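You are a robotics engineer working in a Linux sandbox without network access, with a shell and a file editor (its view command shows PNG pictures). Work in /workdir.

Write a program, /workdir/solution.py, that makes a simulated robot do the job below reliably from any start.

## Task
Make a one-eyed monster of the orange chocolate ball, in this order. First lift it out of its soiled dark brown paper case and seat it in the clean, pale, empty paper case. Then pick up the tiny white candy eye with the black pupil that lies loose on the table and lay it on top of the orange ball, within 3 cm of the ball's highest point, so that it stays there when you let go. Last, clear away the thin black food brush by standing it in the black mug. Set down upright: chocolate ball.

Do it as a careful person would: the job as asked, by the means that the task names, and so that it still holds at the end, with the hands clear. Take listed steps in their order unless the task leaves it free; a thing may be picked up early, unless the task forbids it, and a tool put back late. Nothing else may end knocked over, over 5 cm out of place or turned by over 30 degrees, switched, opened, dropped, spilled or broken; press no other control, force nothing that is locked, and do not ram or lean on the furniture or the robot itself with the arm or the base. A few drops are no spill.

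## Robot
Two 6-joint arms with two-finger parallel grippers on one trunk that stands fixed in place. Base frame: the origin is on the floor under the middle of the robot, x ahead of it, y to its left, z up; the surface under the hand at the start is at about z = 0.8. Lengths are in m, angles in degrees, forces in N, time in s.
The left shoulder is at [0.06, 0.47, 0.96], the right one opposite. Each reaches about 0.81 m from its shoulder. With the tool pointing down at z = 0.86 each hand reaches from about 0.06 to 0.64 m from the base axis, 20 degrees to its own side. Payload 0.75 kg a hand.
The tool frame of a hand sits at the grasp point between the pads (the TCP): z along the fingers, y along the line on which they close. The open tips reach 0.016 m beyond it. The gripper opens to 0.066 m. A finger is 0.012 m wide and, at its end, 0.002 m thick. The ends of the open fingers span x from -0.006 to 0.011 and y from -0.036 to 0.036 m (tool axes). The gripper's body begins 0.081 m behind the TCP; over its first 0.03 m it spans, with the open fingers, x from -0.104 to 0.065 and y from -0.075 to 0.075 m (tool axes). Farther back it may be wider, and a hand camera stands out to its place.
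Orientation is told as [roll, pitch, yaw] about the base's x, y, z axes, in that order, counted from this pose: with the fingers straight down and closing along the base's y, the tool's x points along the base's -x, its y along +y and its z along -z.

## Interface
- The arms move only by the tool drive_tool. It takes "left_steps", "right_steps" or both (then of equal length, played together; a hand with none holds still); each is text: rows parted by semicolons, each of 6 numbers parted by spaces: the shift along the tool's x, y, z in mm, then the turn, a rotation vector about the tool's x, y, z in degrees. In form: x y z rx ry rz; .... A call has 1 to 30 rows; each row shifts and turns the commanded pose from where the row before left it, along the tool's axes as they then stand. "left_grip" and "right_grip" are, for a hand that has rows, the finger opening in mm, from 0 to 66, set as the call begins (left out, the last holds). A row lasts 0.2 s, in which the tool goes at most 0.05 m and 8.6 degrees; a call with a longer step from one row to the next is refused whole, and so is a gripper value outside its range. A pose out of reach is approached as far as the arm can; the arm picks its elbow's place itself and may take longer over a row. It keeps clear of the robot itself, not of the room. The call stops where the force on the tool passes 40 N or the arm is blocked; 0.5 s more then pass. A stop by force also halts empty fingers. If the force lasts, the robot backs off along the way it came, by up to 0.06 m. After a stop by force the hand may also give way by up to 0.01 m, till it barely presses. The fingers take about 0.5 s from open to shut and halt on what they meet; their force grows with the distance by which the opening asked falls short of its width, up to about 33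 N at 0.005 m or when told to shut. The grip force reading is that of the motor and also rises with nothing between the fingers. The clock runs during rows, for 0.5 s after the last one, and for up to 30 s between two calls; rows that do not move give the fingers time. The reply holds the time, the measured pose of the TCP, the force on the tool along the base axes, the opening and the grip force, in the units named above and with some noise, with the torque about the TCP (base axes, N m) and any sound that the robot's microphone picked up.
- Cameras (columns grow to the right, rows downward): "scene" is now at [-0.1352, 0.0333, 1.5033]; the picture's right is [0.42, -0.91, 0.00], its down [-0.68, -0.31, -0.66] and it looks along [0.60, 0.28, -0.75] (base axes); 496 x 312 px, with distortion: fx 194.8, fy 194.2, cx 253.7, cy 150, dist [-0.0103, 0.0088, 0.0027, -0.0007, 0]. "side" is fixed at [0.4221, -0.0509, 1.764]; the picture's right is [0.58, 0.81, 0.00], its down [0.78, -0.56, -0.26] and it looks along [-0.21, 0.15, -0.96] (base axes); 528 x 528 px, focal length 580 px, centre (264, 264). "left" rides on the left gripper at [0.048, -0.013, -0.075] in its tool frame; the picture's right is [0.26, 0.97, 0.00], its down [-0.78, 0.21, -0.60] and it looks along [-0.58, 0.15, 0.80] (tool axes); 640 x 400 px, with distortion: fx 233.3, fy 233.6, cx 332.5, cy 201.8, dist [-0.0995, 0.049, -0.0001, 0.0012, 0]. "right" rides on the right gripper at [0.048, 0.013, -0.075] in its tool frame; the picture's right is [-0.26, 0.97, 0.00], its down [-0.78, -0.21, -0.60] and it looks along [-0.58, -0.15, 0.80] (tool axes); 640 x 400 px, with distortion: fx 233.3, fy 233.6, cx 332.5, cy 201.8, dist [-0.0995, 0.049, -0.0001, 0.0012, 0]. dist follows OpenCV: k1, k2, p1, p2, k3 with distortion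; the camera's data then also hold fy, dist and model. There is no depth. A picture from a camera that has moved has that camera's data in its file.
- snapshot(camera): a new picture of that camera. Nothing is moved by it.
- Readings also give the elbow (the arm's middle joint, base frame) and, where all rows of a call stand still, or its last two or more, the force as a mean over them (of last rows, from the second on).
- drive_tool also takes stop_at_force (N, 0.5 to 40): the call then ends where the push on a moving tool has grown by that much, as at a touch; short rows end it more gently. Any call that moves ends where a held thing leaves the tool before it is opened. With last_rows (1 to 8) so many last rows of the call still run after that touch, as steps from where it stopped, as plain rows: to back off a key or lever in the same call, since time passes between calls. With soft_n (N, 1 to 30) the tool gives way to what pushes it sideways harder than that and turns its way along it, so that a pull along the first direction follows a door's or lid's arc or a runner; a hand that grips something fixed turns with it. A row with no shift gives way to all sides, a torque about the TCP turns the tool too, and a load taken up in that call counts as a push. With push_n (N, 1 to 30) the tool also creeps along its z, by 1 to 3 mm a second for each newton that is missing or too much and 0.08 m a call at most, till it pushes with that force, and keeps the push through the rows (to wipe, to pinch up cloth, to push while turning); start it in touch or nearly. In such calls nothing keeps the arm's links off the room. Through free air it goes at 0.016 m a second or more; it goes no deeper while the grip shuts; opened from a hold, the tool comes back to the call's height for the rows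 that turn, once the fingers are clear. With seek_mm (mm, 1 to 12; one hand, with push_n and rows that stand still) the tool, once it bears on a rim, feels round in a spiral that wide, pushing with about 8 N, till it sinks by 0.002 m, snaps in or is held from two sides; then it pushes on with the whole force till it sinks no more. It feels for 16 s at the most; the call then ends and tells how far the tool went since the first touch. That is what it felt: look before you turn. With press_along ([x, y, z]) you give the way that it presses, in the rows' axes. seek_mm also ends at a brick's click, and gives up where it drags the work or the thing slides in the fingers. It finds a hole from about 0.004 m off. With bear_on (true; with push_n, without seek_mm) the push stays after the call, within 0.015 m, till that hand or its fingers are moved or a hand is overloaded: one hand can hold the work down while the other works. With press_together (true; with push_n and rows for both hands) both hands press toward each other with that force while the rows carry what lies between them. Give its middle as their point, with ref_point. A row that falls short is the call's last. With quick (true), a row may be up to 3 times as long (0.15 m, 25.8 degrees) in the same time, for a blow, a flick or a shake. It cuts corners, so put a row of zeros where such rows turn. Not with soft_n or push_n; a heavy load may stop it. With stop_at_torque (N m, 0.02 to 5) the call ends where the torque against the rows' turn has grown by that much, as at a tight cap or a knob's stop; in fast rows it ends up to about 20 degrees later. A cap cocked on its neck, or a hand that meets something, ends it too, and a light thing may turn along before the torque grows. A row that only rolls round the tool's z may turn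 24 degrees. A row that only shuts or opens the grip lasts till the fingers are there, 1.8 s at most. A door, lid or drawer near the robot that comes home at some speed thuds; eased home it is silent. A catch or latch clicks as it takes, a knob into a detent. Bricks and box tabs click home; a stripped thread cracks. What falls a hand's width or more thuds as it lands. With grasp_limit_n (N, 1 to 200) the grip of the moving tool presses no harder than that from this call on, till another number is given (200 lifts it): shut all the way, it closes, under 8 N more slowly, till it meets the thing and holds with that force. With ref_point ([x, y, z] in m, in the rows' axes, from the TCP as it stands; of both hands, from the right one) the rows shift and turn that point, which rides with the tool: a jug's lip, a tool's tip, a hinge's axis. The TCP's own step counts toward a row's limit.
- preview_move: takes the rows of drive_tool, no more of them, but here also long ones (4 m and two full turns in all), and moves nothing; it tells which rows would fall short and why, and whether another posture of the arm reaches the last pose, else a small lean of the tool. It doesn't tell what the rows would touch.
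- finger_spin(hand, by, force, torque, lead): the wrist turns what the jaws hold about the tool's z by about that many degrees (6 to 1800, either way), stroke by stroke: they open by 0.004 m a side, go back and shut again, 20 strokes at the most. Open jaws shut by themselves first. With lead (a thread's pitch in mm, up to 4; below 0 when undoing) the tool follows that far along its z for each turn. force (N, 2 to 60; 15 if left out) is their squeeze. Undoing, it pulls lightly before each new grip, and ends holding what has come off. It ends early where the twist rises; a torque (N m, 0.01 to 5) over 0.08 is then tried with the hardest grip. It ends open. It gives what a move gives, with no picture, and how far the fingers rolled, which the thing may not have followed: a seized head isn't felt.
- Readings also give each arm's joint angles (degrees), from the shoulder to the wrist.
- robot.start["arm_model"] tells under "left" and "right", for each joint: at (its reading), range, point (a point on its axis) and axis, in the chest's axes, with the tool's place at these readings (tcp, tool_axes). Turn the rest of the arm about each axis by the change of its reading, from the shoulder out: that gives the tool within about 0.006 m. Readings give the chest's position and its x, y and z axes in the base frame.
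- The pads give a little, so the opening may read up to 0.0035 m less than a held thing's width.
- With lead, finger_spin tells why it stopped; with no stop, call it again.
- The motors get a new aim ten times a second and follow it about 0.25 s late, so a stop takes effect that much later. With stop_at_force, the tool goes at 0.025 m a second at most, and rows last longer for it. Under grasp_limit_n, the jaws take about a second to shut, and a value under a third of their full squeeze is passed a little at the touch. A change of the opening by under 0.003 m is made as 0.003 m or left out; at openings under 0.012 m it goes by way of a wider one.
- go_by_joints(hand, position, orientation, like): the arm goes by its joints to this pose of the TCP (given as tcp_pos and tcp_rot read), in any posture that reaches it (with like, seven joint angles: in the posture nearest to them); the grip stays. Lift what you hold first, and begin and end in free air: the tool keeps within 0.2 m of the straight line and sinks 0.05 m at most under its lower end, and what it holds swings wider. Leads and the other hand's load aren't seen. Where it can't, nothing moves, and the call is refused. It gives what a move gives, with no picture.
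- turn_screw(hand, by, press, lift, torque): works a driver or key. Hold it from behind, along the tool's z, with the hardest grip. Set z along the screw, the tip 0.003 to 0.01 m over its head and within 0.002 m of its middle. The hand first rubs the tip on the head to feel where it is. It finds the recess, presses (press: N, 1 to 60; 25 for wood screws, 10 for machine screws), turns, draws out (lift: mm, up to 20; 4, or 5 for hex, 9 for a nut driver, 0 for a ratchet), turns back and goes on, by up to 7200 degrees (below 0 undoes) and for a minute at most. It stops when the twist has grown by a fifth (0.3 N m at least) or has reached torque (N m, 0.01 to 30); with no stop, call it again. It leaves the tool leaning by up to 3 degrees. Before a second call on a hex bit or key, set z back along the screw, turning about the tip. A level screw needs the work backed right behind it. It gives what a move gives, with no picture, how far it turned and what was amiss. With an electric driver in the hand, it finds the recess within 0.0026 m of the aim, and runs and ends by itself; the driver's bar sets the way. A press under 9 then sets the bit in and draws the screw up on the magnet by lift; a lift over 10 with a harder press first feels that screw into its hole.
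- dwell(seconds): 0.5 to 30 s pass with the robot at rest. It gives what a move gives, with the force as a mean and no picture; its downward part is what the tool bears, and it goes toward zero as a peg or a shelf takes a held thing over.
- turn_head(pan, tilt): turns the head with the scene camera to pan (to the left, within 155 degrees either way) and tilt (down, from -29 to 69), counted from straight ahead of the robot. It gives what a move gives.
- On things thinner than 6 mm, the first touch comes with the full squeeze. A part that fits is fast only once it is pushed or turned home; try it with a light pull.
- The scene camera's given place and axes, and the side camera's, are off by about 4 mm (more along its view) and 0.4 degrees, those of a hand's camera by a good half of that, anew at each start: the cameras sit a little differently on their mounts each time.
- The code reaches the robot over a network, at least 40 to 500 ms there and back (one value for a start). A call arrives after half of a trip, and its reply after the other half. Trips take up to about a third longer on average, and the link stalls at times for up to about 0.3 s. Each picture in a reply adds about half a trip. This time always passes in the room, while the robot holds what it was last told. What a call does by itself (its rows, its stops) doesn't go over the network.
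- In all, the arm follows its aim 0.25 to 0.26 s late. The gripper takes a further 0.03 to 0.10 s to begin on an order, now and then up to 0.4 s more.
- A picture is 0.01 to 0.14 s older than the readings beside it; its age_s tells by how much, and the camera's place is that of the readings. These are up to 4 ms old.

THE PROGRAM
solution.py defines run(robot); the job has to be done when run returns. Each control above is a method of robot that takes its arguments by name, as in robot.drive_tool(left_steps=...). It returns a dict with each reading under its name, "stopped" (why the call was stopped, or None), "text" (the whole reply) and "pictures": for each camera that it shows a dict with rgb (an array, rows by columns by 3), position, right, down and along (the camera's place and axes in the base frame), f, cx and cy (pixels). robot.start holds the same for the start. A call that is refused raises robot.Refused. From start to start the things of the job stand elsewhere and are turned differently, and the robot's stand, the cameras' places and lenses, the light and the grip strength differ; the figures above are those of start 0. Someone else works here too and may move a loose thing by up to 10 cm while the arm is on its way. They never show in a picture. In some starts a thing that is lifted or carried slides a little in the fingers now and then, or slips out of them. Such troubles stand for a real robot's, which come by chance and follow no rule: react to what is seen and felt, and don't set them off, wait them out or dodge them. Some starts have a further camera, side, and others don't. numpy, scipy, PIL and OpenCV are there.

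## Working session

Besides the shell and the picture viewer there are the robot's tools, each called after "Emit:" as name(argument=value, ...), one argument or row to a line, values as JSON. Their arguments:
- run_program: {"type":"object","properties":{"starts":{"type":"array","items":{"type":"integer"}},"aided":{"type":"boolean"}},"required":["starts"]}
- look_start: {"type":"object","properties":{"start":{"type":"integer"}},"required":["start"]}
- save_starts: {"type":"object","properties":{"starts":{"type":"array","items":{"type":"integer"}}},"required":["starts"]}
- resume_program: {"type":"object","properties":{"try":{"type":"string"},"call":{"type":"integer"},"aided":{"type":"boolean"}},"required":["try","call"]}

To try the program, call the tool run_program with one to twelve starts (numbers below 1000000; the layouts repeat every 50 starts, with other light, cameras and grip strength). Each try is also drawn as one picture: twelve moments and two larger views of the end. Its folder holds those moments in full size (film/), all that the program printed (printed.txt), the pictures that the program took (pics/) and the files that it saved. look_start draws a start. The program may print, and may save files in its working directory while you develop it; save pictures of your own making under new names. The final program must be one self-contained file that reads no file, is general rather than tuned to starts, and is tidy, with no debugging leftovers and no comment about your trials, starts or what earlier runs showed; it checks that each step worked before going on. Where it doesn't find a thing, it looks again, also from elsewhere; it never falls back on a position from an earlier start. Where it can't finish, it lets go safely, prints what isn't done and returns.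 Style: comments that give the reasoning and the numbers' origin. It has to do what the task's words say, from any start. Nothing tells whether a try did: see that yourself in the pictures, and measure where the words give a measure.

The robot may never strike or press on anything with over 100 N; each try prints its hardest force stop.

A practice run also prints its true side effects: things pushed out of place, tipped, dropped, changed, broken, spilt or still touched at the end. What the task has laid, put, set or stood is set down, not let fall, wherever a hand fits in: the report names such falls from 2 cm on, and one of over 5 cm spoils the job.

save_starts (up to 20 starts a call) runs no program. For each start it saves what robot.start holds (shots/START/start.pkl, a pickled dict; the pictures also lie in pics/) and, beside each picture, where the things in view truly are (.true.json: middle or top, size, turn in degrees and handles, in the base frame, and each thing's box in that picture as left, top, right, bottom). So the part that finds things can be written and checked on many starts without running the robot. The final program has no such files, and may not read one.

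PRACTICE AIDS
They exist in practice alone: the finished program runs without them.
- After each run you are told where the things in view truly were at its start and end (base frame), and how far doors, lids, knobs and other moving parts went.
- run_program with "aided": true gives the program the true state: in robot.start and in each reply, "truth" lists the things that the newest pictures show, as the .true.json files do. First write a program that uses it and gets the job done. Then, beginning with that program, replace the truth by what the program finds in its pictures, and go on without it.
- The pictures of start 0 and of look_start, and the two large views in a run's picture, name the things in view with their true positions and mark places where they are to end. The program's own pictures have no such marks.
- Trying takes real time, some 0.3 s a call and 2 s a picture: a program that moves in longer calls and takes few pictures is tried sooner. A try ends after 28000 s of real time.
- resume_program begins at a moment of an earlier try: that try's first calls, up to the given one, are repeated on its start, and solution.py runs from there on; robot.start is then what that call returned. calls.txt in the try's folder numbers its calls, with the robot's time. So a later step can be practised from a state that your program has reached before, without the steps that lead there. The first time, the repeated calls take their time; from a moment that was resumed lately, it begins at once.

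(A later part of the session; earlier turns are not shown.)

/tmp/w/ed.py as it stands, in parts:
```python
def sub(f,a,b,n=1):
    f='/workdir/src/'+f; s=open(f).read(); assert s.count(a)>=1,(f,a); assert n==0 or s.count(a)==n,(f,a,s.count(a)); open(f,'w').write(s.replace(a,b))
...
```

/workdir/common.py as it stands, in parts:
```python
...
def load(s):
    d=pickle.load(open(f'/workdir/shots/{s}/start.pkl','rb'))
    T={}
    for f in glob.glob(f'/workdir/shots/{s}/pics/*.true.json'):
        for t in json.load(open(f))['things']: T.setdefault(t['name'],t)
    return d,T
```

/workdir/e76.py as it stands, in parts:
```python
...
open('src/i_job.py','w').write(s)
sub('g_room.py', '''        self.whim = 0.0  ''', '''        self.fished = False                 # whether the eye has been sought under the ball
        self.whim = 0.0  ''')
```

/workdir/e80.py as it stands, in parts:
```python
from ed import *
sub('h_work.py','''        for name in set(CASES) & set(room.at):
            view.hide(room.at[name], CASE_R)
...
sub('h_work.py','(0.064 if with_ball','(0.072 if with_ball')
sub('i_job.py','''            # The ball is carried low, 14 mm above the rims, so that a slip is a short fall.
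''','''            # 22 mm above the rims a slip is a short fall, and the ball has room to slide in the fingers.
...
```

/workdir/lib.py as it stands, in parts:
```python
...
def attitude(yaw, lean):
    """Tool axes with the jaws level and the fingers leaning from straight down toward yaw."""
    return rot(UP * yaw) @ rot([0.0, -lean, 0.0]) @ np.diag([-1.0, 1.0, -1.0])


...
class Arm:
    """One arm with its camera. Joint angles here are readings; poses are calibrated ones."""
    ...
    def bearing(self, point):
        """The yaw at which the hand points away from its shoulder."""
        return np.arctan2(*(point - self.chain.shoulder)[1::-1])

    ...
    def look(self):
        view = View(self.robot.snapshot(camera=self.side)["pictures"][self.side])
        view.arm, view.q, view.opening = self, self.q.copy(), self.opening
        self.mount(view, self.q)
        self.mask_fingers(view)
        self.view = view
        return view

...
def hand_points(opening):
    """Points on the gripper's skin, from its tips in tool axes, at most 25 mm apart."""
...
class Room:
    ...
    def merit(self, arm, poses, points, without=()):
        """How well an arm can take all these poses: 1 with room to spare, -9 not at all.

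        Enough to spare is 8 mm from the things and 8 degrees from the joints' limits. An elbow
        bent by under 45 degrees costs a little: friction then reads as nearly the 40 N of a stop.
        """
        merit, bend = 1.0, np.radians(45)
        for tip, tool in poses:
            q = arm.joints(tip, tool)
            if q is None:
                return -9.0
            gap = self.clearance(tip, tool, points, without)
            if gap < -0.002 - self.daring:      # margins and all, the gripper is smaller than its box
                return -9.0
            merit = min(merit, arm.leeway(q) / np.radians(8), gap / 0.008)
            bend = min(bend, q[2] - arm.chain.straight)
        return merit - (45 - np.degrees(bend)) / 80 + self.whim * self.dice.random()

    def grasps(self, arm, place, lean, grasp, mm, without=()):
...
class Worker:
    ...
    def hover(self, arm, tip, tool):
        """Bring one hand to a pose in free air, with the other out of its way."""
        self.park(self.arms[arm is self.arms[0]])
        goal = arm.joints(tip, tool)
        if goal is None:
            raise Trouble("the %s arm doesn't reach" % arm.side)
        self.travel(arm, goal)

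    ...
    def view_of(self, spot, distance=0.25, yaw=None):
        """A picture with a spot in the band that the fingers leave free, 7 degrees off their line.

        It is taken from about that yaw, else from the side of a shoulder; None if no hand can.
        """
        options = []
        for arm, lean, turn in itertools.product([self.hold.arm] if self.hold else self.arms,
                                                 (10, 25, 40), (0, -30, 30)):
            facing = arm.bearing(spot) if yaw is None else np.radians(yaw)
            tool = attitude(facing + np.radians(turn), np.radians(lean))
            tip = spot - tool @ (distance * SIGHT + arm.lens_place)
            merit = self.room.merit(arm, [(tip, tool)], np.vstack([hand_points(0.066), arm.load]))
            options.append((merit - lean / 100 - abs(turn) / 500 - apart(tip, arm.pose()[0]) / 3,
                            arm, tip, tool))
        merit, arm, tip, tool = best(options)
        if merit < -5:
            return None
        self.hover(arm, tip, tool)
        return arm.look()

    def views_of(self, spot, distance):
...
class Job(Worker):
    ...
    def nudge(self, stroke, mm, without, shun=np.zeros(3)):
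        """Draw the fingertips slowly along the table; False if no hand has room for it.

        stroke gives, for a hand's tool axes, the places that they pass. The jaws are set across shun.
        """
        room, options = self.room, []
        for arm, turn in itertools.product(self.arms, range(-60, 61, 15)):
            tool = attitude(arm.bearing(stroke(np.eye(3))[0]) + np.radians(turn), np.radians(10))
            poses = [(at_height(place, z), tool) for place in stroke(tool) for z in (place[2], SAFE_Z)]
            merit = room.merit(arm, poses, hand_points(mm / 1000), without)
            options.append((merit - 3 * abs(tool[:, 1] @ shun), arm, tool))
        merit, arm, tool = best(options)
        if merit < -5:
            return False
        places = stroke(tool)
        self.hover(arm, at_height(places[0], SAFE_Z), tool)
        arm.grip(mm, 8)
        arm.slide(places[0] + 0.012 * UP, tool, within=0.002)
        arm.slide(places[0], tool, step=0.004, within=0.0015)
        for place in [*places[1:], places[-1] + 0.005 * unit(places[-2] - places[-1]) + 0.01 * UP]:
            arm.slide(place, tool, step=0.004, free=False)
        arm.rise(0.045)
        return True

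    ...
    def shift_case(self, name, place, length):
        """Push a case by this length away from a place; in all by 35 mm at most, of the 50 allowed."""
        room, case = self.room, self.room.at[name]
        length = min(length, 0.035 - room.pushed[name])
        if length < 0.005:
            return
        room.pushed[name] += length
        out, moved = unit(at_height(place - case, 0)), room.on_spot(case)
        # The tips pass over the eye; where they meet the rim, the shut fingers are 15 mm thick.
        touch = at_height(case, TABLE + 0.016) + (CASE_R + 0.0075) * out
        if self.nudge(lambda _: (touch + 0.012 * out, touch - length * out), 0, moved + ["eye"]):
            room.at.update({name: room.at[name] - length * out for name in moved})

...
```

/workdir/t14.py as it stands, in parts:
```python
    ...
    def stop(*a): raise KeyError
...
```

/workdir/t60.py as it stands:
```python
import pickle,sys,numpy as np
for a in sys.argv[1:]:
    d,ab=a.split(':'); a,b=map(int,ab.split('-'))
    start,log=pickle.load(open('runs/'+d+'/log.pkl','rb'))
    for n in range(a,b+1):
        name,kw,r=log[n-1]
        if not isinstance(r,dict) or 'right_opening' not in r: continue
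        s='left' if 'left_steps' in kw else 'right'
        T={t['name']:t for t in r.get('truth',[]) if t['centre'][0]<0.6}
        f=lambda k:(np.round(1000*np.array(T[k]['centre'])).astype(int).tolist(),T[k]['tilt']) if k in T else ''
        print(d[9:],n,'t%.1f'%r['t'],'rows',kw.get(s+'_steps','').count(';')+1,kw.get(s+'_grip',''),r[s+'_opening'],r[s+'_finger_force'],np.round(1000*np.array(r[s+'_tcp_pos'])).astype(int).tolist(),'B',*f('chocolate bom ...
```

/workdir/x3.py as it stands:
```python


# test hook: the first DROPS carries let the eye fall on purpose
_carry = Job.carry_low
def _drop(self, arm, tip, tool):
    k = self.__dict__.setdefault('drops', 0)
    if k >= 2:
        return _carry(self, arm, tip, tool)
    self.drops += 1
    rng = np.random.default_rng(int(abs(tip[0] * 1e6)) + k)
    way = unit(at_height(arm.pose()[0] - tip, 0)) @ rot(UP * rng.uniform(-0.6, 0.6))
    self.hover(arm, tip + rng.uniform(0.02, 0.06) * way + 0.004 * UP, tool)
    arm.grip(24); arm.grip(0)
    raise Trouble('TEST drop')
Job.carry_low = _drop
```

```bash
cd /workdir && cat > e81.py <<'EOF'
from ed import *
sub('i_job.py','''        for arm, turn in itertools.product(self.arms, range(-60, 61, 15)):
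            tool = attitude(arm.bearing(stroke(np.eye(3))[0]) + np.radians(turn), np.radians(10))
''','''        for arm, turn, lean in itertools.product(self.arms, range(-60, 61, 15), (10, 25)):
            tool = attitude(arm.bearing(stroke(np.eye(3))[0]) + np.radians(turn), np.radians(lean))
''')
sub('i_job.py','''options.append((merit - 3 * abs(tool[:, 1] @ shun), arm, tool))''','''options.append((merit - lean / 30 - 3 * abs(tool[:, 1] @ shun), arm, tool))''')
sub('i_job.py','''        if length < 0.005:
            return
        room.pushed[name] += length
''','''''')
sub('i_job.py','''        if self.nudge(lambda _: (touch + 0.012 * out, touch - length * out), 0, moved + ["eye"]):
''','''        stroke = (touch + 0.012 * out, touch - length * out)
        if length > 0.005 and self.nudge(lambda _: stroke, 0, moved + ["eye"]):
            room.pushed[name] += length
''')
sub('h_work.py','''        for arm, lean, turn in itertools.product([self.hold.arm] if self.hold else self.arms,
                                                 (10, 25, 40), (0, -30, 30)):
''','''        for arm, lean, turn in itertools.product(self.arms, (10, 25, 40), (0, -30, 30)):
''')
sub('h_work.py','''np.vstack([hand_points(0.066), arm.load]))
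            options.append((merit - lean / 100''','''hand_points(arm.opening))
            options.append((merit - lean / 100''')
sub('h_work.py','''        if merit < -5:
            return None
        self.hover(arm, tip, tool)
        return arm.look()
''','''        if merit > -1.5:
            with contextlib.suppress(Trouble):
                self.hover(arm, tip, tool)
                return arm.look()
        return None
''')
sub('g_room.py','''        Enough to spare is 8 mm from the things and 8 degrees from the joints' limits. An elbow
        bent by under 45 degrees costs a little: friction then reads as nearly the 40 N of a stop.
''','''        Enough to spare is 8 mm from the things and 8 degrees from the joints' limits. A straighter
        elbow costs, too: friction then reads as a large force, from about 25 degrees as that of a stop.
''')
sub('g_room.py','''        return merit - (45 - np.degrees(bend)) / 80 + self.whim * self.dice.random()
''','''        strain = np.interp(np.degrees(bend), (22, 30, 45), (2.2, 0.2, 0))
        return merit - strain + self.whim * self.dice.random()
''')
EOF
python e81.py && ./build.sh lib && python - <<'EOF'
import pickle,glob,numpy as np
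from lib import *
start,log=pickle.load(open('/workdir/runs/052_start1/log.pkl','rb'))
class R: pass
R.start=start
a=Arm(R,'left'); print(np.degrees(a.chain.straight), np.degrees(a.q), start['left_joint angles'])
for run in sorted(glob.glob('runs/043*/log.pkl'))+sorted(glob.glob('runs/052*/log.pkl')):
    start,log=pickle.load(open(run,'rb'))
    j=[(min(r['left_joint angles'][3],r['right_joint angles'][3]),n+1) for n,(nm,kw,r) in enumerate(log) if isinstance(r,dict) and 'left_joint angles' in r]
    print(run[5:17],sorted(j)[:1],sum(x<42 for x,_ in j),end=' | ')
EOF
```

```text
11.24270212208637 [ 6.00464399e+01  1.26753031e+01  6.93756096e+01 -6.07791599e-02
  9.84394590e+01  5.98927800e+01] [60.0, 12.7, 0.0, 69.4, -0.1, 98.4, 59.9]
043_start131 [(36.9, 66)] 8 | 043_start132 [(43.3, 7)] 0 | 043_start133 [(33.5, 52)] 6 | 043_start134 [(42.4, 180)] 0 | 043_start135 [(42.7, 7)] 0 | 043_start136 [(44.0, 7)] 0 | 043_start137 [(42.8, 7)] 0 | 043_start138 [(43.4, 7)] 0 | 043_start139 [(43.9, 7)] 0 | 043_start150 [(43.0, 7)] 0 | 043_start179 [(42.8, 7)] 0 | 043_start181 [(39.3, 143)] 3 | 052_start0/l [(42.6, 7)] 0 | 052_start1/l [(31.9, 583)] 76 | 052_start10/ [(44.0, 7)] 0 | 052_start11/ [(34.3, 93)] 1 | 052_start2/l [(35.9, 186)] 3 | 052_start3/l [(33.4, 176)] 3 | 052_start4/l [(43.2, 139)] 0 | 052_start5/l [(43.3, 7)] 0 | 052_start6/l [(29.8, 204)] 4 | 052_start7/l [(43.1, 7)] 0 | 052_start8/l [(42.4, 7)] 0 | 052_start9/l [(44.5, 7)] 0 | 
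```

```bash
cd /workdir && sed -i 's/(22, 30, 45), (2.2, 0.2, 0)/(22, 30, 45), (0.8, 0.2, 0)/' src/g_room.py && sed -i 's/if merit > -1.5:/if merit > -5:/' src/h_work.py && cp -r src /tmp/src_e81 && sed -i 's/if k >= 2:/if k >= 2:/' x3.py && ./build.sh src/z_dev.py x3.py && python -c "import ast;ast.parse(open('solution.py').read())" && sed -n '/def shift_case/,/def make_room/p' src/i_job.py
```

```text
    def shift_case(self, name, place, length):
        """Push a case by this length away from a place; in all by 35 mm at most, of the 50 allowed."""
        room, case = self.room, self.room.at[name]
        length = min(length, 0.035 - room.pushed[name])
        out, moved = unit(at_height(place - case, 0)), room.on_spot(case)
        # The tips pass over the eye; where they meet the rim, the shut fingers are 15 mm thick.
        touch = at_height(case, TABLE + 0.016) + (CASE_R + 0.0075) * out
        stroke = (touch + 0.012 * out, touch - length * out)
        if length > 0.005 and self.nudge(lambda _: stroke, 0, moved + ["eye"]):
            room.pushed[name] += length
            room.at.update({name: room.at[name] - length * out for name in moved})

    def make_room(self, eye):
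```

Emit:
run_program(
  starts=[1,12,13,14,15,16,17,18],
  aided=true,
)

```text
start 1: the program ran to its end; ended at 547 s after 254 calls; force stops 0; side effects: none; picture: runs/053_start1/film.png
truly, at the start (base frame, m): chocolate bomb middle [0.48, -0.09, 0.833], turned -90.0 degrees; paper case middle [0.458, 0.07, 0.814], turned -174.0 degrees; candy eye middle [0.445, -0.008, 0.802], turned -169.0 degrees; food brush middle [0.322, 0.027, 0.803], turned -125.0 degrees; mug middle [0.464, 0.215, 0.847], turned 43.0 degrees; soiled paper case middle [0.48, -0.09, 0.814], turned -90.0 degrees
truly, at the end (base frame, m): chocolate bomb middle [0.46, 0.074, 0.833], turned -79.0 degrees; paper case middle [0.459, 0.071, 0.814], turned -174.0 degrees; candy eye middle [0.465, 0.079, 0.866], turned 158.0 degrees; food brush middle [0.462, 0.187, 0.874], turned 129.0 degrees; mug middle [0.464, 0.215, 0.847], turned 43.0 degrees; round piping nozzle middle [0.572, -0.394, 0.814], turned -4.0 degrees; round-tip piping bag middle [0.569, -0.488, 0.82]; soiled paper case middle [0.481, -0.09, 0.814], turned -90.0 degrees; candle remote middle [0.63, 0.57, 0.807], turned -90.0 degrees; grass piping nozzle middle [0.651, -0.394, 0.814], turned -177.0 degrees; right table drawer middle [0.521, -0.27, 0.683], slid to 0.0 (shut 0.0, open 0.36)
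truly, parts that move: right table drawer slides from 0 (shut) to 360 (open) mm: 0 at the start, 0 to 0 on the way, 0 at the end; left table drawer slides from 0 (shut) to 360 (open) mm: 0 at the start, 0 to 0 on the way, 0 at the end; remote on button slides from 0 (shut) to 2 (open) mm: -0 at the start, -0 to -0 on the way, -0 at the end; remote off button slides from 0 (shut) to 2 (open) mm: -0 at the start, -0 to -0 on the way, -0 at the end; string lights switch slides from -12 (shut) to 0 (open) mm: -0 at the start, -0 to -0 on the way, -0 at the end
 90 Trouble: TEST drop
120 Trouble: the eye isn't where it was
155 Trouble: TEST drop
253 All done.

start 12: the program ran to its end; ended at 406 s after 200 calls; force stops 0; side effects: none; picture: runs/053_start12/film.png
truly, at the start (base frame, m): chocolate bomb middle [0.48, -0.09, 0.833], turned -90.0 degrees; paper case middle [0.469, 0.039, 0.814], turned 131.0 degrees; food brush middle [0.325, 0.119, 0.803], turned -102.0 degrees; mug middle [0.454, 0.261, 0.847], turned -37.0 degrees; soiled paper case middle [0.48, -0.09, 0.814], turned -90.0 degrees
truly, at the end (base frame, m): chocolate bomb middle [0.469, 0.04, 0.833], turned -81.0 degrees; paper case middle [0.469, 0.039, 0.814], turned 131.0 degrees; candy eye middle [0.467, 0.039, 0.867], turned 127.0 degrees; food brush middle [0.445, 0.29, 0.874], turned -103.0 degrees; mug middle [0.454, 0.261, 0.847], turned -37.0 degrees; round piping nozzle middle [0.572, -0.394, 0.814], turned -4.0 degrees; round-tip piping bag middle [0.569, -0.488, 0.82]; soiled paper case middle [0.48, -0.09, 0.814], turned -90.0 degrees; remote off button middle [0.616, 0.57, 0.815], slid to -0.0 (shut 0.0, open 0.002); grass piping nozzle middle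 [0.651, -0.394, 0.814], turned -177.0 degrees; candle remote middle [0.63, 0.57, 0.807], turned -90.0 degrees; right table drawer middle [0.521, -0.27, 0.683], slid to 0.0 (shut 0.0, open 0.36); grass-tip piping bag middle [0.652, -0.488, 0.821]
truly, parts that move: right table drawer slides from 0 (shut) to 360 (open) mm: 0 at the start, 0 to 0 on the way, 0 at the end; remote off button slides from 0 (shut) to 2 (open) mm: -0 at the start, -0 to -0 on the way, -0 at the end; remote on button slides from 0 (shut) to 2 (open) mm: -0 at the start, -0 to -0 on the way, -0 at the end; left table drawer slides from 0 (shut) to 360 (open) mm: 0 at the start, 0 to 0 on the way, 0 at the end; string lights switch slides from -12 (shut) to 0 (open) mm: -0 at the start, -0 to -0 on the way, -0 at the end
 91 Trouble: TEST drop
122 Trouble: TEST drop
199 All done.

start 13: the program ran to its end; ended at 439 s after 245 calls; force stops 1, the hardest at 40 N; side effects: none; picture: runs/053_start13/film.png
truly, at the start (base frame, m): chocolate bomb middle [0.48, -0.09, 0.833], turned -90.0 degrees; paper case middle [0.476, 0.03, 0.814], turned -179.0 degrees; candy eye middle [0.303, -0.085, 0.802], turned 169.0 degrees; food brush middle [0.334, 0.063, 0.803], turned -120.0 degrees; mug middle [0.467, 0.153, 0.847], turned 66.0 degrees; soiled paper case middle [0.48, -0.09, 0.814], turned -90.0 degrees; round-tip piping bag middle [0.569, -0.488, 0.82]; teaspoon middle [0.63, -0.67, 0.807], turned 0.0 degrees
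truly, at the end (base frame, m): chocolate bomb middle [0.482, 0.032, 0.833], turned -85.0 degrees; paper case middle [0.483, 0.034, 0.814], turned 178.0 degrees; candy eye middle [0.482, 0.033, 0.867], turned -147.0 degrees; food brush middle [0.465, 0.125, 0.869], turned -58.0 degrees; mug middle [0.467, 0.153, 0.847], turned 66.0 degrees; round piping nozzle middle [0.572, -0.394, 0.814], turned -4.0 degrees; round-tip piping bag middle [0.569, -0.488, 0.82]; soiled paper case middle [0.48, -0.09, 0.814], turned -90.0 degrees; grass piping nozzle middle [0.651, -0.394, 0.814], turned -177.0 degrees; candle remote middle [0.63, 0.57, 0.807], turned -90.0 degrees; right table drawer middle [0.521, -0.27, 0.683], slid to 0.0 (shut 0.0, open 0.36)
truly, parts that move: right table drawer slides from 0 (shut) to 360 (open) mm: 0 at the start, 0 to 0 on the way, 0 at the end; left table drawer slides from 0 (shut) to 360 (open) mm: 0 at the start, 0 to 0 on the way, 0 at the end; remote off button slides from 0 (shut) to 2 (open) mm: -0 at the start, -0 to -0 on the way, -0 at the end; remote on button slides from 0 (shut) to 2 (open) mm: -0 at the start, -0 to -0 on the way, -0 at the end; string lights switch slides from -12 (shut) to 0 (open) mm: -0 at the start, -0 to -0 on the way, -0 at the end
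 81 Trouble: TEST drop
128 Trouble: the right arm was stopped: stopped in row 1 (right hand): the force on the tool passed its limit at 40 N (the readings are from after the stop); the commanded pose is now the measured one
157 Trouble: the right arm was stopped: stopped in row 7 (right hand): the held thing left the tool; the commanded pose is now the measured one
244 All done.

start 14: the program ran to its end; ended at 508 s after 268 calls; force stops 0; side effects: none; picture: runs/053_start14/film.png
truly, at the start (base frame, m): chocolate bomb middle [0.43, -0.14, 0.833], turned -90.0 degrees; paper case middle [0.409, 0.007, 0.814], turned -114.0 degrees; candy eye middle [0.293, -0.171, 0.802], turned 93.0 degrees; food brush middle [0.29, 0.135, 0.803], turned 25.0 degrees; mug middle [0.438, 0.169, 0.847], turned -83.0 degrees; soiled paper case middle [0.43, -0.14, 0.814], turned -90.0 degrees
truly, at the end (base frame, m): chocolate bomb middle [0.403, 0.024, 0.833], turned -77.0 degrees; paper case middle [0.405, 0.026, 0.814], turned -113.0 degrees; candy eye middle [0.399, 0.021, 0.867], turned 19.0 degrees; food brush middle [0.438, 0.169, 0.873], turned 110.0 degrees; mug middle [0.438, 0.169, 0.847], turned -83.0 degrees; round piping nozzle middle [0.522, -0.444, 0.814], turned -4.0 degrees; soiled paper case middle [0.43, -0.14, 0.814], turned -90.0 degrees; round-tip piping bag middle [0.519, -0.538, 0.82]; candle remote middle [0.58, 0.52, 0.807], turned -90.0 degrees; grass piping nozzle middle [0.601, -0.444, 0.814], turned -177.0 degrees; sponge middle [0.545, 0.67, 0.816]; right table drawer middle [0.471, -0.32, 0.683], slid to 0.0 (shut 0.0, open 0.36); grass-tip piping bag middle [0.602, -0.538, 0.821]; left table drawer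 middle [0.471, 0.32, 0.683], slid to 0.0 (shut 0.0, open 0.36)
truly, parts that move: right table drawer slides from 0 (shut) to 360 (open) mm: 0 at the start, 0 to 0 on the way, 0 at the end; remote off button slides from 0 (shut) to 2 (open) mm: -0 at the start, -0 to -0 on the way, -0 at the end; remote on button slides from 0 (shut) to 2 (open) mm: -0 at the start, -0 to -0 on the way, -0 at the end; left table drawer slides from 0 (shut) to 360 (open) mm: 0 at the start, 0 to 0 on the way, 0 at the end; dial turns from 0 (shut) to 355 (open) degrees: 0 at the start, 0 to 0 on the way, 0 at the end; string lights switch slides from -12 (shut) to 0 (open) mm: -0 at the start, -0 to -0 on the way, -0 at the end
 79 Trouble: the eye isn't where it was
112 Trouble: TEST drop
143 Trouble: TEST drop
267 All done.

start 15: the program ran to its end; ended at 352 s after 209 calls; force stops 0; side effects: none; picture: runs/053_start15/film.png
truly, at the start (base frame, m): chocolate bomb middle [0.43, -0.04, 0.833], turned -90.0 degrees; paper case middle [0.436, 0.088, 0.814], turned 172.0 degrees; candy eye middle [0.344, 0.017, 0.802], turned -32.0 degrees; food brush middle [0.353, 0.149, 0.803], turned 100.0 degrees; mug middle [0.418, 0.361, 0.847], turned -73.0 degrees; soiled paper case middle [0.43, -0.04, 0.814], turned -90.0 degrees
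truly, at the end (base frame, m): chocolate bomb middle [0.435, 0.087, 0.833], turned -81.0 degrees; paper case middle [0.436, 0.088, 0.814], turned 172.0 degrees; candy eye middle [0.435, 0.083, 0.867], turned 28.0 degrees; food brush middle [0.415, 0.398, 0.874], turned -103.0 degrees; mug middle [0.418, 0.361, 0.847], turned -73.0 degrees; round piping nozzle middle [0.522, -0.344, 0.814], turned -4.0 degrees; round-tip piping bag middle [0.519, -0.438, 0.82]; grass piping nozzle middle [0.601, -0.344, 0.814], turned -177.0 degrees; grass-tip piping bag middle [0.602, -0.438, 0.821]; soiled paper case middle [0.43, -0.04, 0.814], turned -90.0 degrees; candle remote middle [0.58, 0.62, 0.807], turned -90.0 degrees; left table drawer middle [0.471, 0.42, 0.683], slid to 0.0 (shut 0.0, open 0.36); right table drawer middle [0.471, -0.22, 0.683], slid to 0.0 (shut 0.0, open 0.36)
truly, parts that move: right table drawer slides from 0 (shut) to 360 (open) mm: 0 at the start, 0 to 0 on the way, 0 at the end; left table drawer slides from 0 (shut) to 360 (open) mm: 0 at the start, 0 to 0 on the way, 0 at the end; remote on button slides from 0 (shut) to 2 (open) mm: -0 at the start, -0 to -0 on the way, -0 at the end; string lights switch slides from -12 (shut) to 0 (open) mm: -0 at the start, -0 to -0 on the way, -0 at the end; remote off button slides from 0 (shut) to 2 (open) mm: -0 at the start, -0 to -0 on the way, -0 at the end
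 87 Trouble: TEST drop
127 Trouble: TEST drop
208 All done.

start 16: the program ran to its end; ended at 391 s after 195 calls; force stops 0; side effects: none; picture: runs/053_start16/film.png
truly, at the start (base frame, m): chocolate bomb middle [0.43, -0.04, 0.833], turned -90.0 degrees; paper case middle [0.415, 0.142, 0.814], turned -89.0 degrees; candy eye middle [0.32, -0.005, 0.802], turned -95.0 degrees; food brush middle [0.314, 0.122, 0.803], turned -64.0 degrees; mug middle [0.413, 0.336, 0.847], turned -56.0 degrees; soiled paper case middle [0.43, -0.04, 0.814], turned -90.0 degrees; chocolate bomb with eyes middle [0.661, 0.103, 0.833], turned -90.0 degrees; skeleton hand ornament middle [0.648, 0.268, 0.821], turned -90.0 degrees
truly, at the end (base frame, m): chocolate bomb middle [0.414, 0.142, 0.833], turned -79.0 degrees; paper case middle [0.415, 0.142, 0.814], turned -89.0 degrees; candy eye middle [0.414, 0.143, 0.867], turned -73.0 degrees; food brush middle [0.4, 0.37, 0.874], turned -80.0 degrees; mug middle [0.413, 0.336, 0.847], turned -56.0 degrees; round piping nozzle middle [0.522, -0.344, 0.814], turned -4.0 degrees; round-tip piping bag middle [0.519, -0.438, 0.82]; grass piping nozzle middle [0.601, -0.344, 0.814], turned -177.0 degrees; grass-tip piping bag middle [0.602, -0.438, 0.821]; candle remote middle [0.58, 0.62, 0.807], turned -90.0 degrees; soiled paper case middle [0.43, -0.04, 0.814], turned -90.0 degrees; left table drawer middle [0.471, 0.42, 0.683], slid to 0.0 (shut 0.0, open 0.36); right table drawer middle [0.471, -0.22, 0.683], slid to 0.0 (shut 0.0, open 0.36)
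truly, parts that move: right table drawer slides from 0 (shut) to 360 (open) mm: 0 at the start, 0 to 0 on the way, 0 at the end; left table drawer slides from 0 (shut) to 360 (open) mm: 0 at the start, 0 to 0 on the way, 0 at the end; remote on button slides from 0 (shut) to 2 (open) mm: -0 at the start, -0 to -0 on the way, -0 at the end; remote off button slides from 0 (shut) to 2 (open) mm: -0 at the start, -0 to -0 on the way, -0 at the end
 85 Trouble: TEST drop
119 Trouble: TEST drop
194 All done.

start 17: the program ran to its end; ended at 409 s after 222 calls; force stops 0; side effects: none; picture: runs/053_start17/film.png
truly, at the start (base frame, m): chocolate bomb middle [0.43, -0.14, 0.833], turned -90.0 degrees; paper case middle [0.42, 0.016, 0.814], turned -109.0 degrees; candy eye middle [0.275, -0.122, 0.802], turned -118.0 degrees; food brush middle [0.273, 0.024, 0.803], turned 94.0 degrees; mug middle [0.382, 0.179, 0.847], turned 129.0 degrees; soiled paper case middle [0.43, -0.14, 0.814], turned -90.0 degrees; right eye of the bomb middle [0.663, -0.007, 0.866], turned -116.0 degrees; left eye of the bomb middle [0.655, 0.01, 0.866], turned -79.0 degrees; round piping nozzle middle [0.522, -0.444, 0.814], turned -4.0 degrees; short flameless candle middle [0.698, -0.238, 0.875], turned -50.0 degrees
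truly, at the end (base frame, m): chocolate bomb middle [0.434, 0.029, 0.833], turned -76.0 degrees; paper case middle [0.436, 0.03, 0.814], turned -107.0 degrees; candy eye middle [0.432, 0.031, 0.867], turned -49.0 degrees; food brush middle [0.406, 0.18, 0.874], turned -132.0 degrees; mug middle [0.382, 0.179, 0.847], turned 129.0 degrees; round piping nozzle middle [0.522, -0.444, 0.814], turned -4.0 degrees; soiled paper case middle [0.43, -0.14, 0.814], turned -90.0 degrees; round-tip piping bag middle [0.519, -0.538, 0.82]; candle remote middle [0.58, 0.52, 0.807], turned -90.0 degrees; grass piping nozzle middle [0.601, -0.444, 0.814], turned -177.0 degrees; sponge middle [0.545, 0.67, 0.816]; right table drawer middle [0.471, -0.32, 0.683], slid to 0.0 (shut 0.0, open 0.36); grass-tip piping bag middle [0.602, -0.538, 0.821]; left table drawer middle [0.471, 0.32, 0.683], slid to 0.0 (shut 0.0, open 0.36)
truly, parts that move: right table drawer slides from 0 (shut) to 360 (open) mm: 0 at the start, 0 to 0 on the way, 0 at the end; left table drawer slides from 0 (shut) to 360 (open) mm: 0 at the start, 0 to 0 on the way, 0 at the end; remote off button slides from 0 (shut) to 2 (open) mm: -0 at the start, -0 to -0 on the way, -0 at the end; dial turns from 0 (shut) to 355 (open) degrees: 0 at the start, 0 to 0 on the way, 0 at the end; remote on button slides from 0 (shut) to 2 (open) mm: -0 at the start, -0 to -0 on the way, -0 at the end; string lights switch slides from -12 (shut) to 0 (open) mm: -0 at the start, -0 to -0 on the way, -0 at the end
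 84 Trouble: TEST drop
115 Trouble: TEST drop
221 All done.

start 18: the program ran to its end; ended at 562 s after 305 calls; force stops 0; side effects: none; picture: runs/053_start18/film.png
truly, at the start (base frame, m): chocolate bomb middle [0.43, -0.14, 0.833], turned -90.0 degrees; paper case middle [0.391, 0.015, 0.814], turned 22.0 degrees; candy eye middle [0.342, -0.075, 0.802], turned -46.0 degrees; food brush middle [0.306, 0.136, 0.803], turned -137.0 degrees; mug middle [0.435, 0.216, 0.847], turned 87.0 degrees; soiled paper case middle [0.43, -0.14, 0.814], turned -90.0 degrees
truly, at the end (base frame, m): chocolate bomb middle [0.408, 0.021, 0.833], turned -79.0 degrees; paper case middle [0.406, 0.023, 0.814], turned 19.0 degrees; candy eye middle [0.407, 0.021, 0.867], turned 148.0 degrees; food brush middle [0.439, 0.209, 0.869], turned 66.0 degrees; mug middle [0.435, 0.216, 0.847], turned 87.0 degrees; round piping nozzle middle [0.522, -0.444, 0.814], turned -4.0 degrees; soiled paper case middle [0.43, -0.14, 0.814], turned -90.0 degrees; round-tip piping bag middle [0.519, -0.538, 0.82]; candle remote middle [0.58, 0.52, 0.807], turned -90.0 degrees; grass piping nozzle middle [0.601, -0.444, 0.814], turned -177.0 degrees; sponge middle [0.545, 0.67, 0.816]; right table drawer middle [0.471, -0.32, 0.683], slid to 0.0 (shut 0.0, open 0.36); grass-tip piping bag middle [0.602, -0.538, 0.821]; left table drawer middle [0.471, 0.32, 0.683], slid to 0.0 (shut 0.0, open 0.36)
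truly, parts that move: right table drawer slides from 0 (shut) to 360 (open) mm: 0 at the start, 0 to 0 on the way, 0 at the end; left table drawer slides from 0 (shut) to 360 (open) mm: 0 at the start, 0 to 0 on the way, 0 at the end; remote off button slides from 0 (shut) to 2 (open) mm: -0 at the start, -0 to -0 on the way, -0 at the end; dial turns from 0 (shut) to 355 (open) degrees: 0 at the start, 0 to 0 on the way, 0 at the end; remote on button slides from 0 (shut) to 2 (open) mm: -0 at the start, -0 to -0 on the way, -0 at the end; string lights switch slides from -12 (shut) to 0 (open) mm: -0 at the start, -0 to -0 on the way, -0 at the end
 85 Trouble: TEST drop
133 Trouble: the eye isn't where it was
170 Trouble: TEST drop
214 Trouble: the right arm was stopped: stopped in row 10 (right hand): the held thing left the tool; the commanded pose is now the measured one
304 All done.
```

```bash
cd /workdir && python t60.py 053_start13:112-135 | cut -c1-150; awk '$1>=112 && $1<=135' runs/053_start13/out.txt | cut -c1-130 | grep -v mug; python - <<'EOF'
import pickle
start,log=pickle.load(open('/workdir/runs/053_start13/log.pkl','rb'))
for n in (126,127,128,129):
    r=log[n-1][2]
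    if 'right_joint angles' in r: print(n,r['right_joint angles'],r['right_contact_force'],r['right_tcp_rot'])
EOF
```

```text
13 112 t219.8 rows 4  0.0241 0.1 [445, -9, 821] B [482, 32, 833] 0 E [443, -6, 802] 0 
13 113 t221.2 rows 4  0.0241 0.2 [444, -9, 822] B [482, 32, 833] 0 E [443, -6, 802] 0 
13 114 t222.7 rows 4  0.0241 0.1 [444, -9, 819] B [482, 32, 833] 0 E [443, -6, 802] 0 
13 115 t223.9 rows 3  0.0241 0.0 [444, -9, 817] B [482, 32, 833] 0 E [443, -6, 802] 0 
13 116 t225.2 rows 3  0.0241 0.1 [446, -8, 816] B [482, 32, 833] 0 E [443, -6, 802] 0 
13 117 t226.4 rows 3  0.0241 0.1 [446, -8, 816] B [482, 32, 833] 0 E [443, -6, 802] 0 
13 118 t227.4 rows 2  0.0241 0.1 [446, -8, 816] B [482, 32, 833] 0 E [443, -6, 802] 0 
13 120 t229.3 rows 5  0.0241 0.0 [446, -8, 824] B [482, 32, 833] 0 E [443, -6, 802] 0 
13 121 t230.7 rows 4  0.0241 0.0 [445, -10, 824] B [482, 32, 833] 0 E [443, -6, 802] 0 
13 122 t232.2 rows 4  0.0241 0.0 [444, -11, 820] B [482, 32, 833] 0 E [443, -6, 802] 0 
13 123 t233.4 rows 3  0.0241 0.0 [444, -11, 819] B [482, 32, 833] 0 E [443, -6, 802] 0 
13 124 t234.7 rows 3  0.0241 0.1 [444, -12, 816] B [482, 32, 833] 0 E [443, -6, 802] 0 
13 125 t235.9 rows 3  0.024 0.0 [444, -12, 816] B [482, 32, 833] 0 E [443, -6, 802] 0 
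13 126 t236.9 rows 2  0.024 0.1 [444, -12, 816] B [482, 32, 833] 0 E [443, -6, 802] 0 
13 128 t239.1 rows 4 0 0.0082 0.4 [442, -9, 818] B [482, 32, 833] 0 E [443, -2, 802] 0 row 1 (right hand): the force on the tool passed 
13 129 t242.0 rows 11  0.0083 0.1 [443, -7, 877] B [482, 32, 833] 0 E [443, -2, 802] 0 
13 130 t246.8 rows 21  0.0083 0.1 [298, -354, 1069] B [482, 32, 833] 0 E [443, -2, 802] 0 
13 131 t247.7 rows 1  0.0083 0.0 [299, -354, 1064] B [482, 32, 833] 0 E [443, -2, 802] 0 
13 132 t248.5 rows 1  0.0083 0.1 [299, -354, 1064] B [482, 32, 833] 0 E [443, -2, 802] 0 
13 133 t254.2 rows 19  0.0083 0.1 [458, -3, 939] B [482, 32, 833] 0 E [443, -2, 802] 0 
13 134 t256.8 rows 4 24 0.0243 0.0 [457, -3, 938] B [482, 32, 833] 0 E [443, -2, 802] 0 
115 # touch [-0.54  0.37  1.96] 0.0
116 # touch [0.89 1.65 1.94] 1.9826636089376164
117 # touch [0.99 1.66 1.94] 3.9826636089376164
119 # eye miss [ 2.98 -0.4  -1.09] 801.9399180825919 [[0.65], [0.68], [0.67]]
123 # touch [-0.41 -0.91  2.12] 0.0
124 # touch [-0.55 -1.46 -0.2 ] 0.0
125 # touch [-0.53 -1.36 -0.2 ] 1.9963493210258791
127 # eye miss [-1.53  0.55  0.56] 801.641063348713 [[0.65], [0.64], [0.69], [0.66]]
128 Trouble: the right arm was stopped: stopped in row 1 (right hand): the force on the tool passed its limit at 40 N (the reading
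132 # plan eye right 20.0 0.36770725591761755 30 10
135 # sight ball [array([ 0.62, -0.34, -1.12]), array([ 0.59, -0.34, -1.1 ]), array([ 0.62, -0.32, -1.13])]
126 [50.4, 46.4, 0.0, 66.7, -1.2, 48.4, 0.5] [0.9, 0.0, 9.8] [-0.9, -18.5, 50.6]
128 [50.6, 46.2, 0.0, 66.7, -1.0, 48.2, 0.6] [2.8, 2.3, -2.2] [-0.7, -18.9, 50.6]
129 [50.7, 41.4, 0.0, 64.2, -1.0, 54.4, 0.6] [-2.1, -2.4, -8.9] [-0.8, -20.0, 50.6]
```

```bash
cd /workdir && cat dev.sh final.sh build.sh && ./dev.sh && wc -l solution.py && python -c "import ast;ast.parse(open('solution.py').read())" && ls runs | tail -5
```

```text
#!/bin/bash
# dev.sh [try call [experiment file]]
cd /workdir; ./build.sh src/z_dev.py $3
[ -n "$1" ] && sed -i "s/^RESUME = None/RESUME = ('$1', $2)/" solution.py
python -c "import ast;ast.parse(open('solution.py').read())"
#!/bin/bash
cd /workdir; ./build.sh lib; grep -v '# DEV$' lib.py | python -c "import sys;print(sys.stdin.read().rstrip())" > ${1:-solution.py}
#!/bin/bash
# usage: build.sh [extra dev files]
cd /workdir
cat $(ls src/[a-y]_*.py src/[a-y][0-9]_*.py | LC_ALL=C sort) > lib.py
[ "$1" = lib ] || cat lib.py "$@" > solution.py
2274 solution.py
053_start14
053_start15
053_start16
053_start17
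053_start18
```

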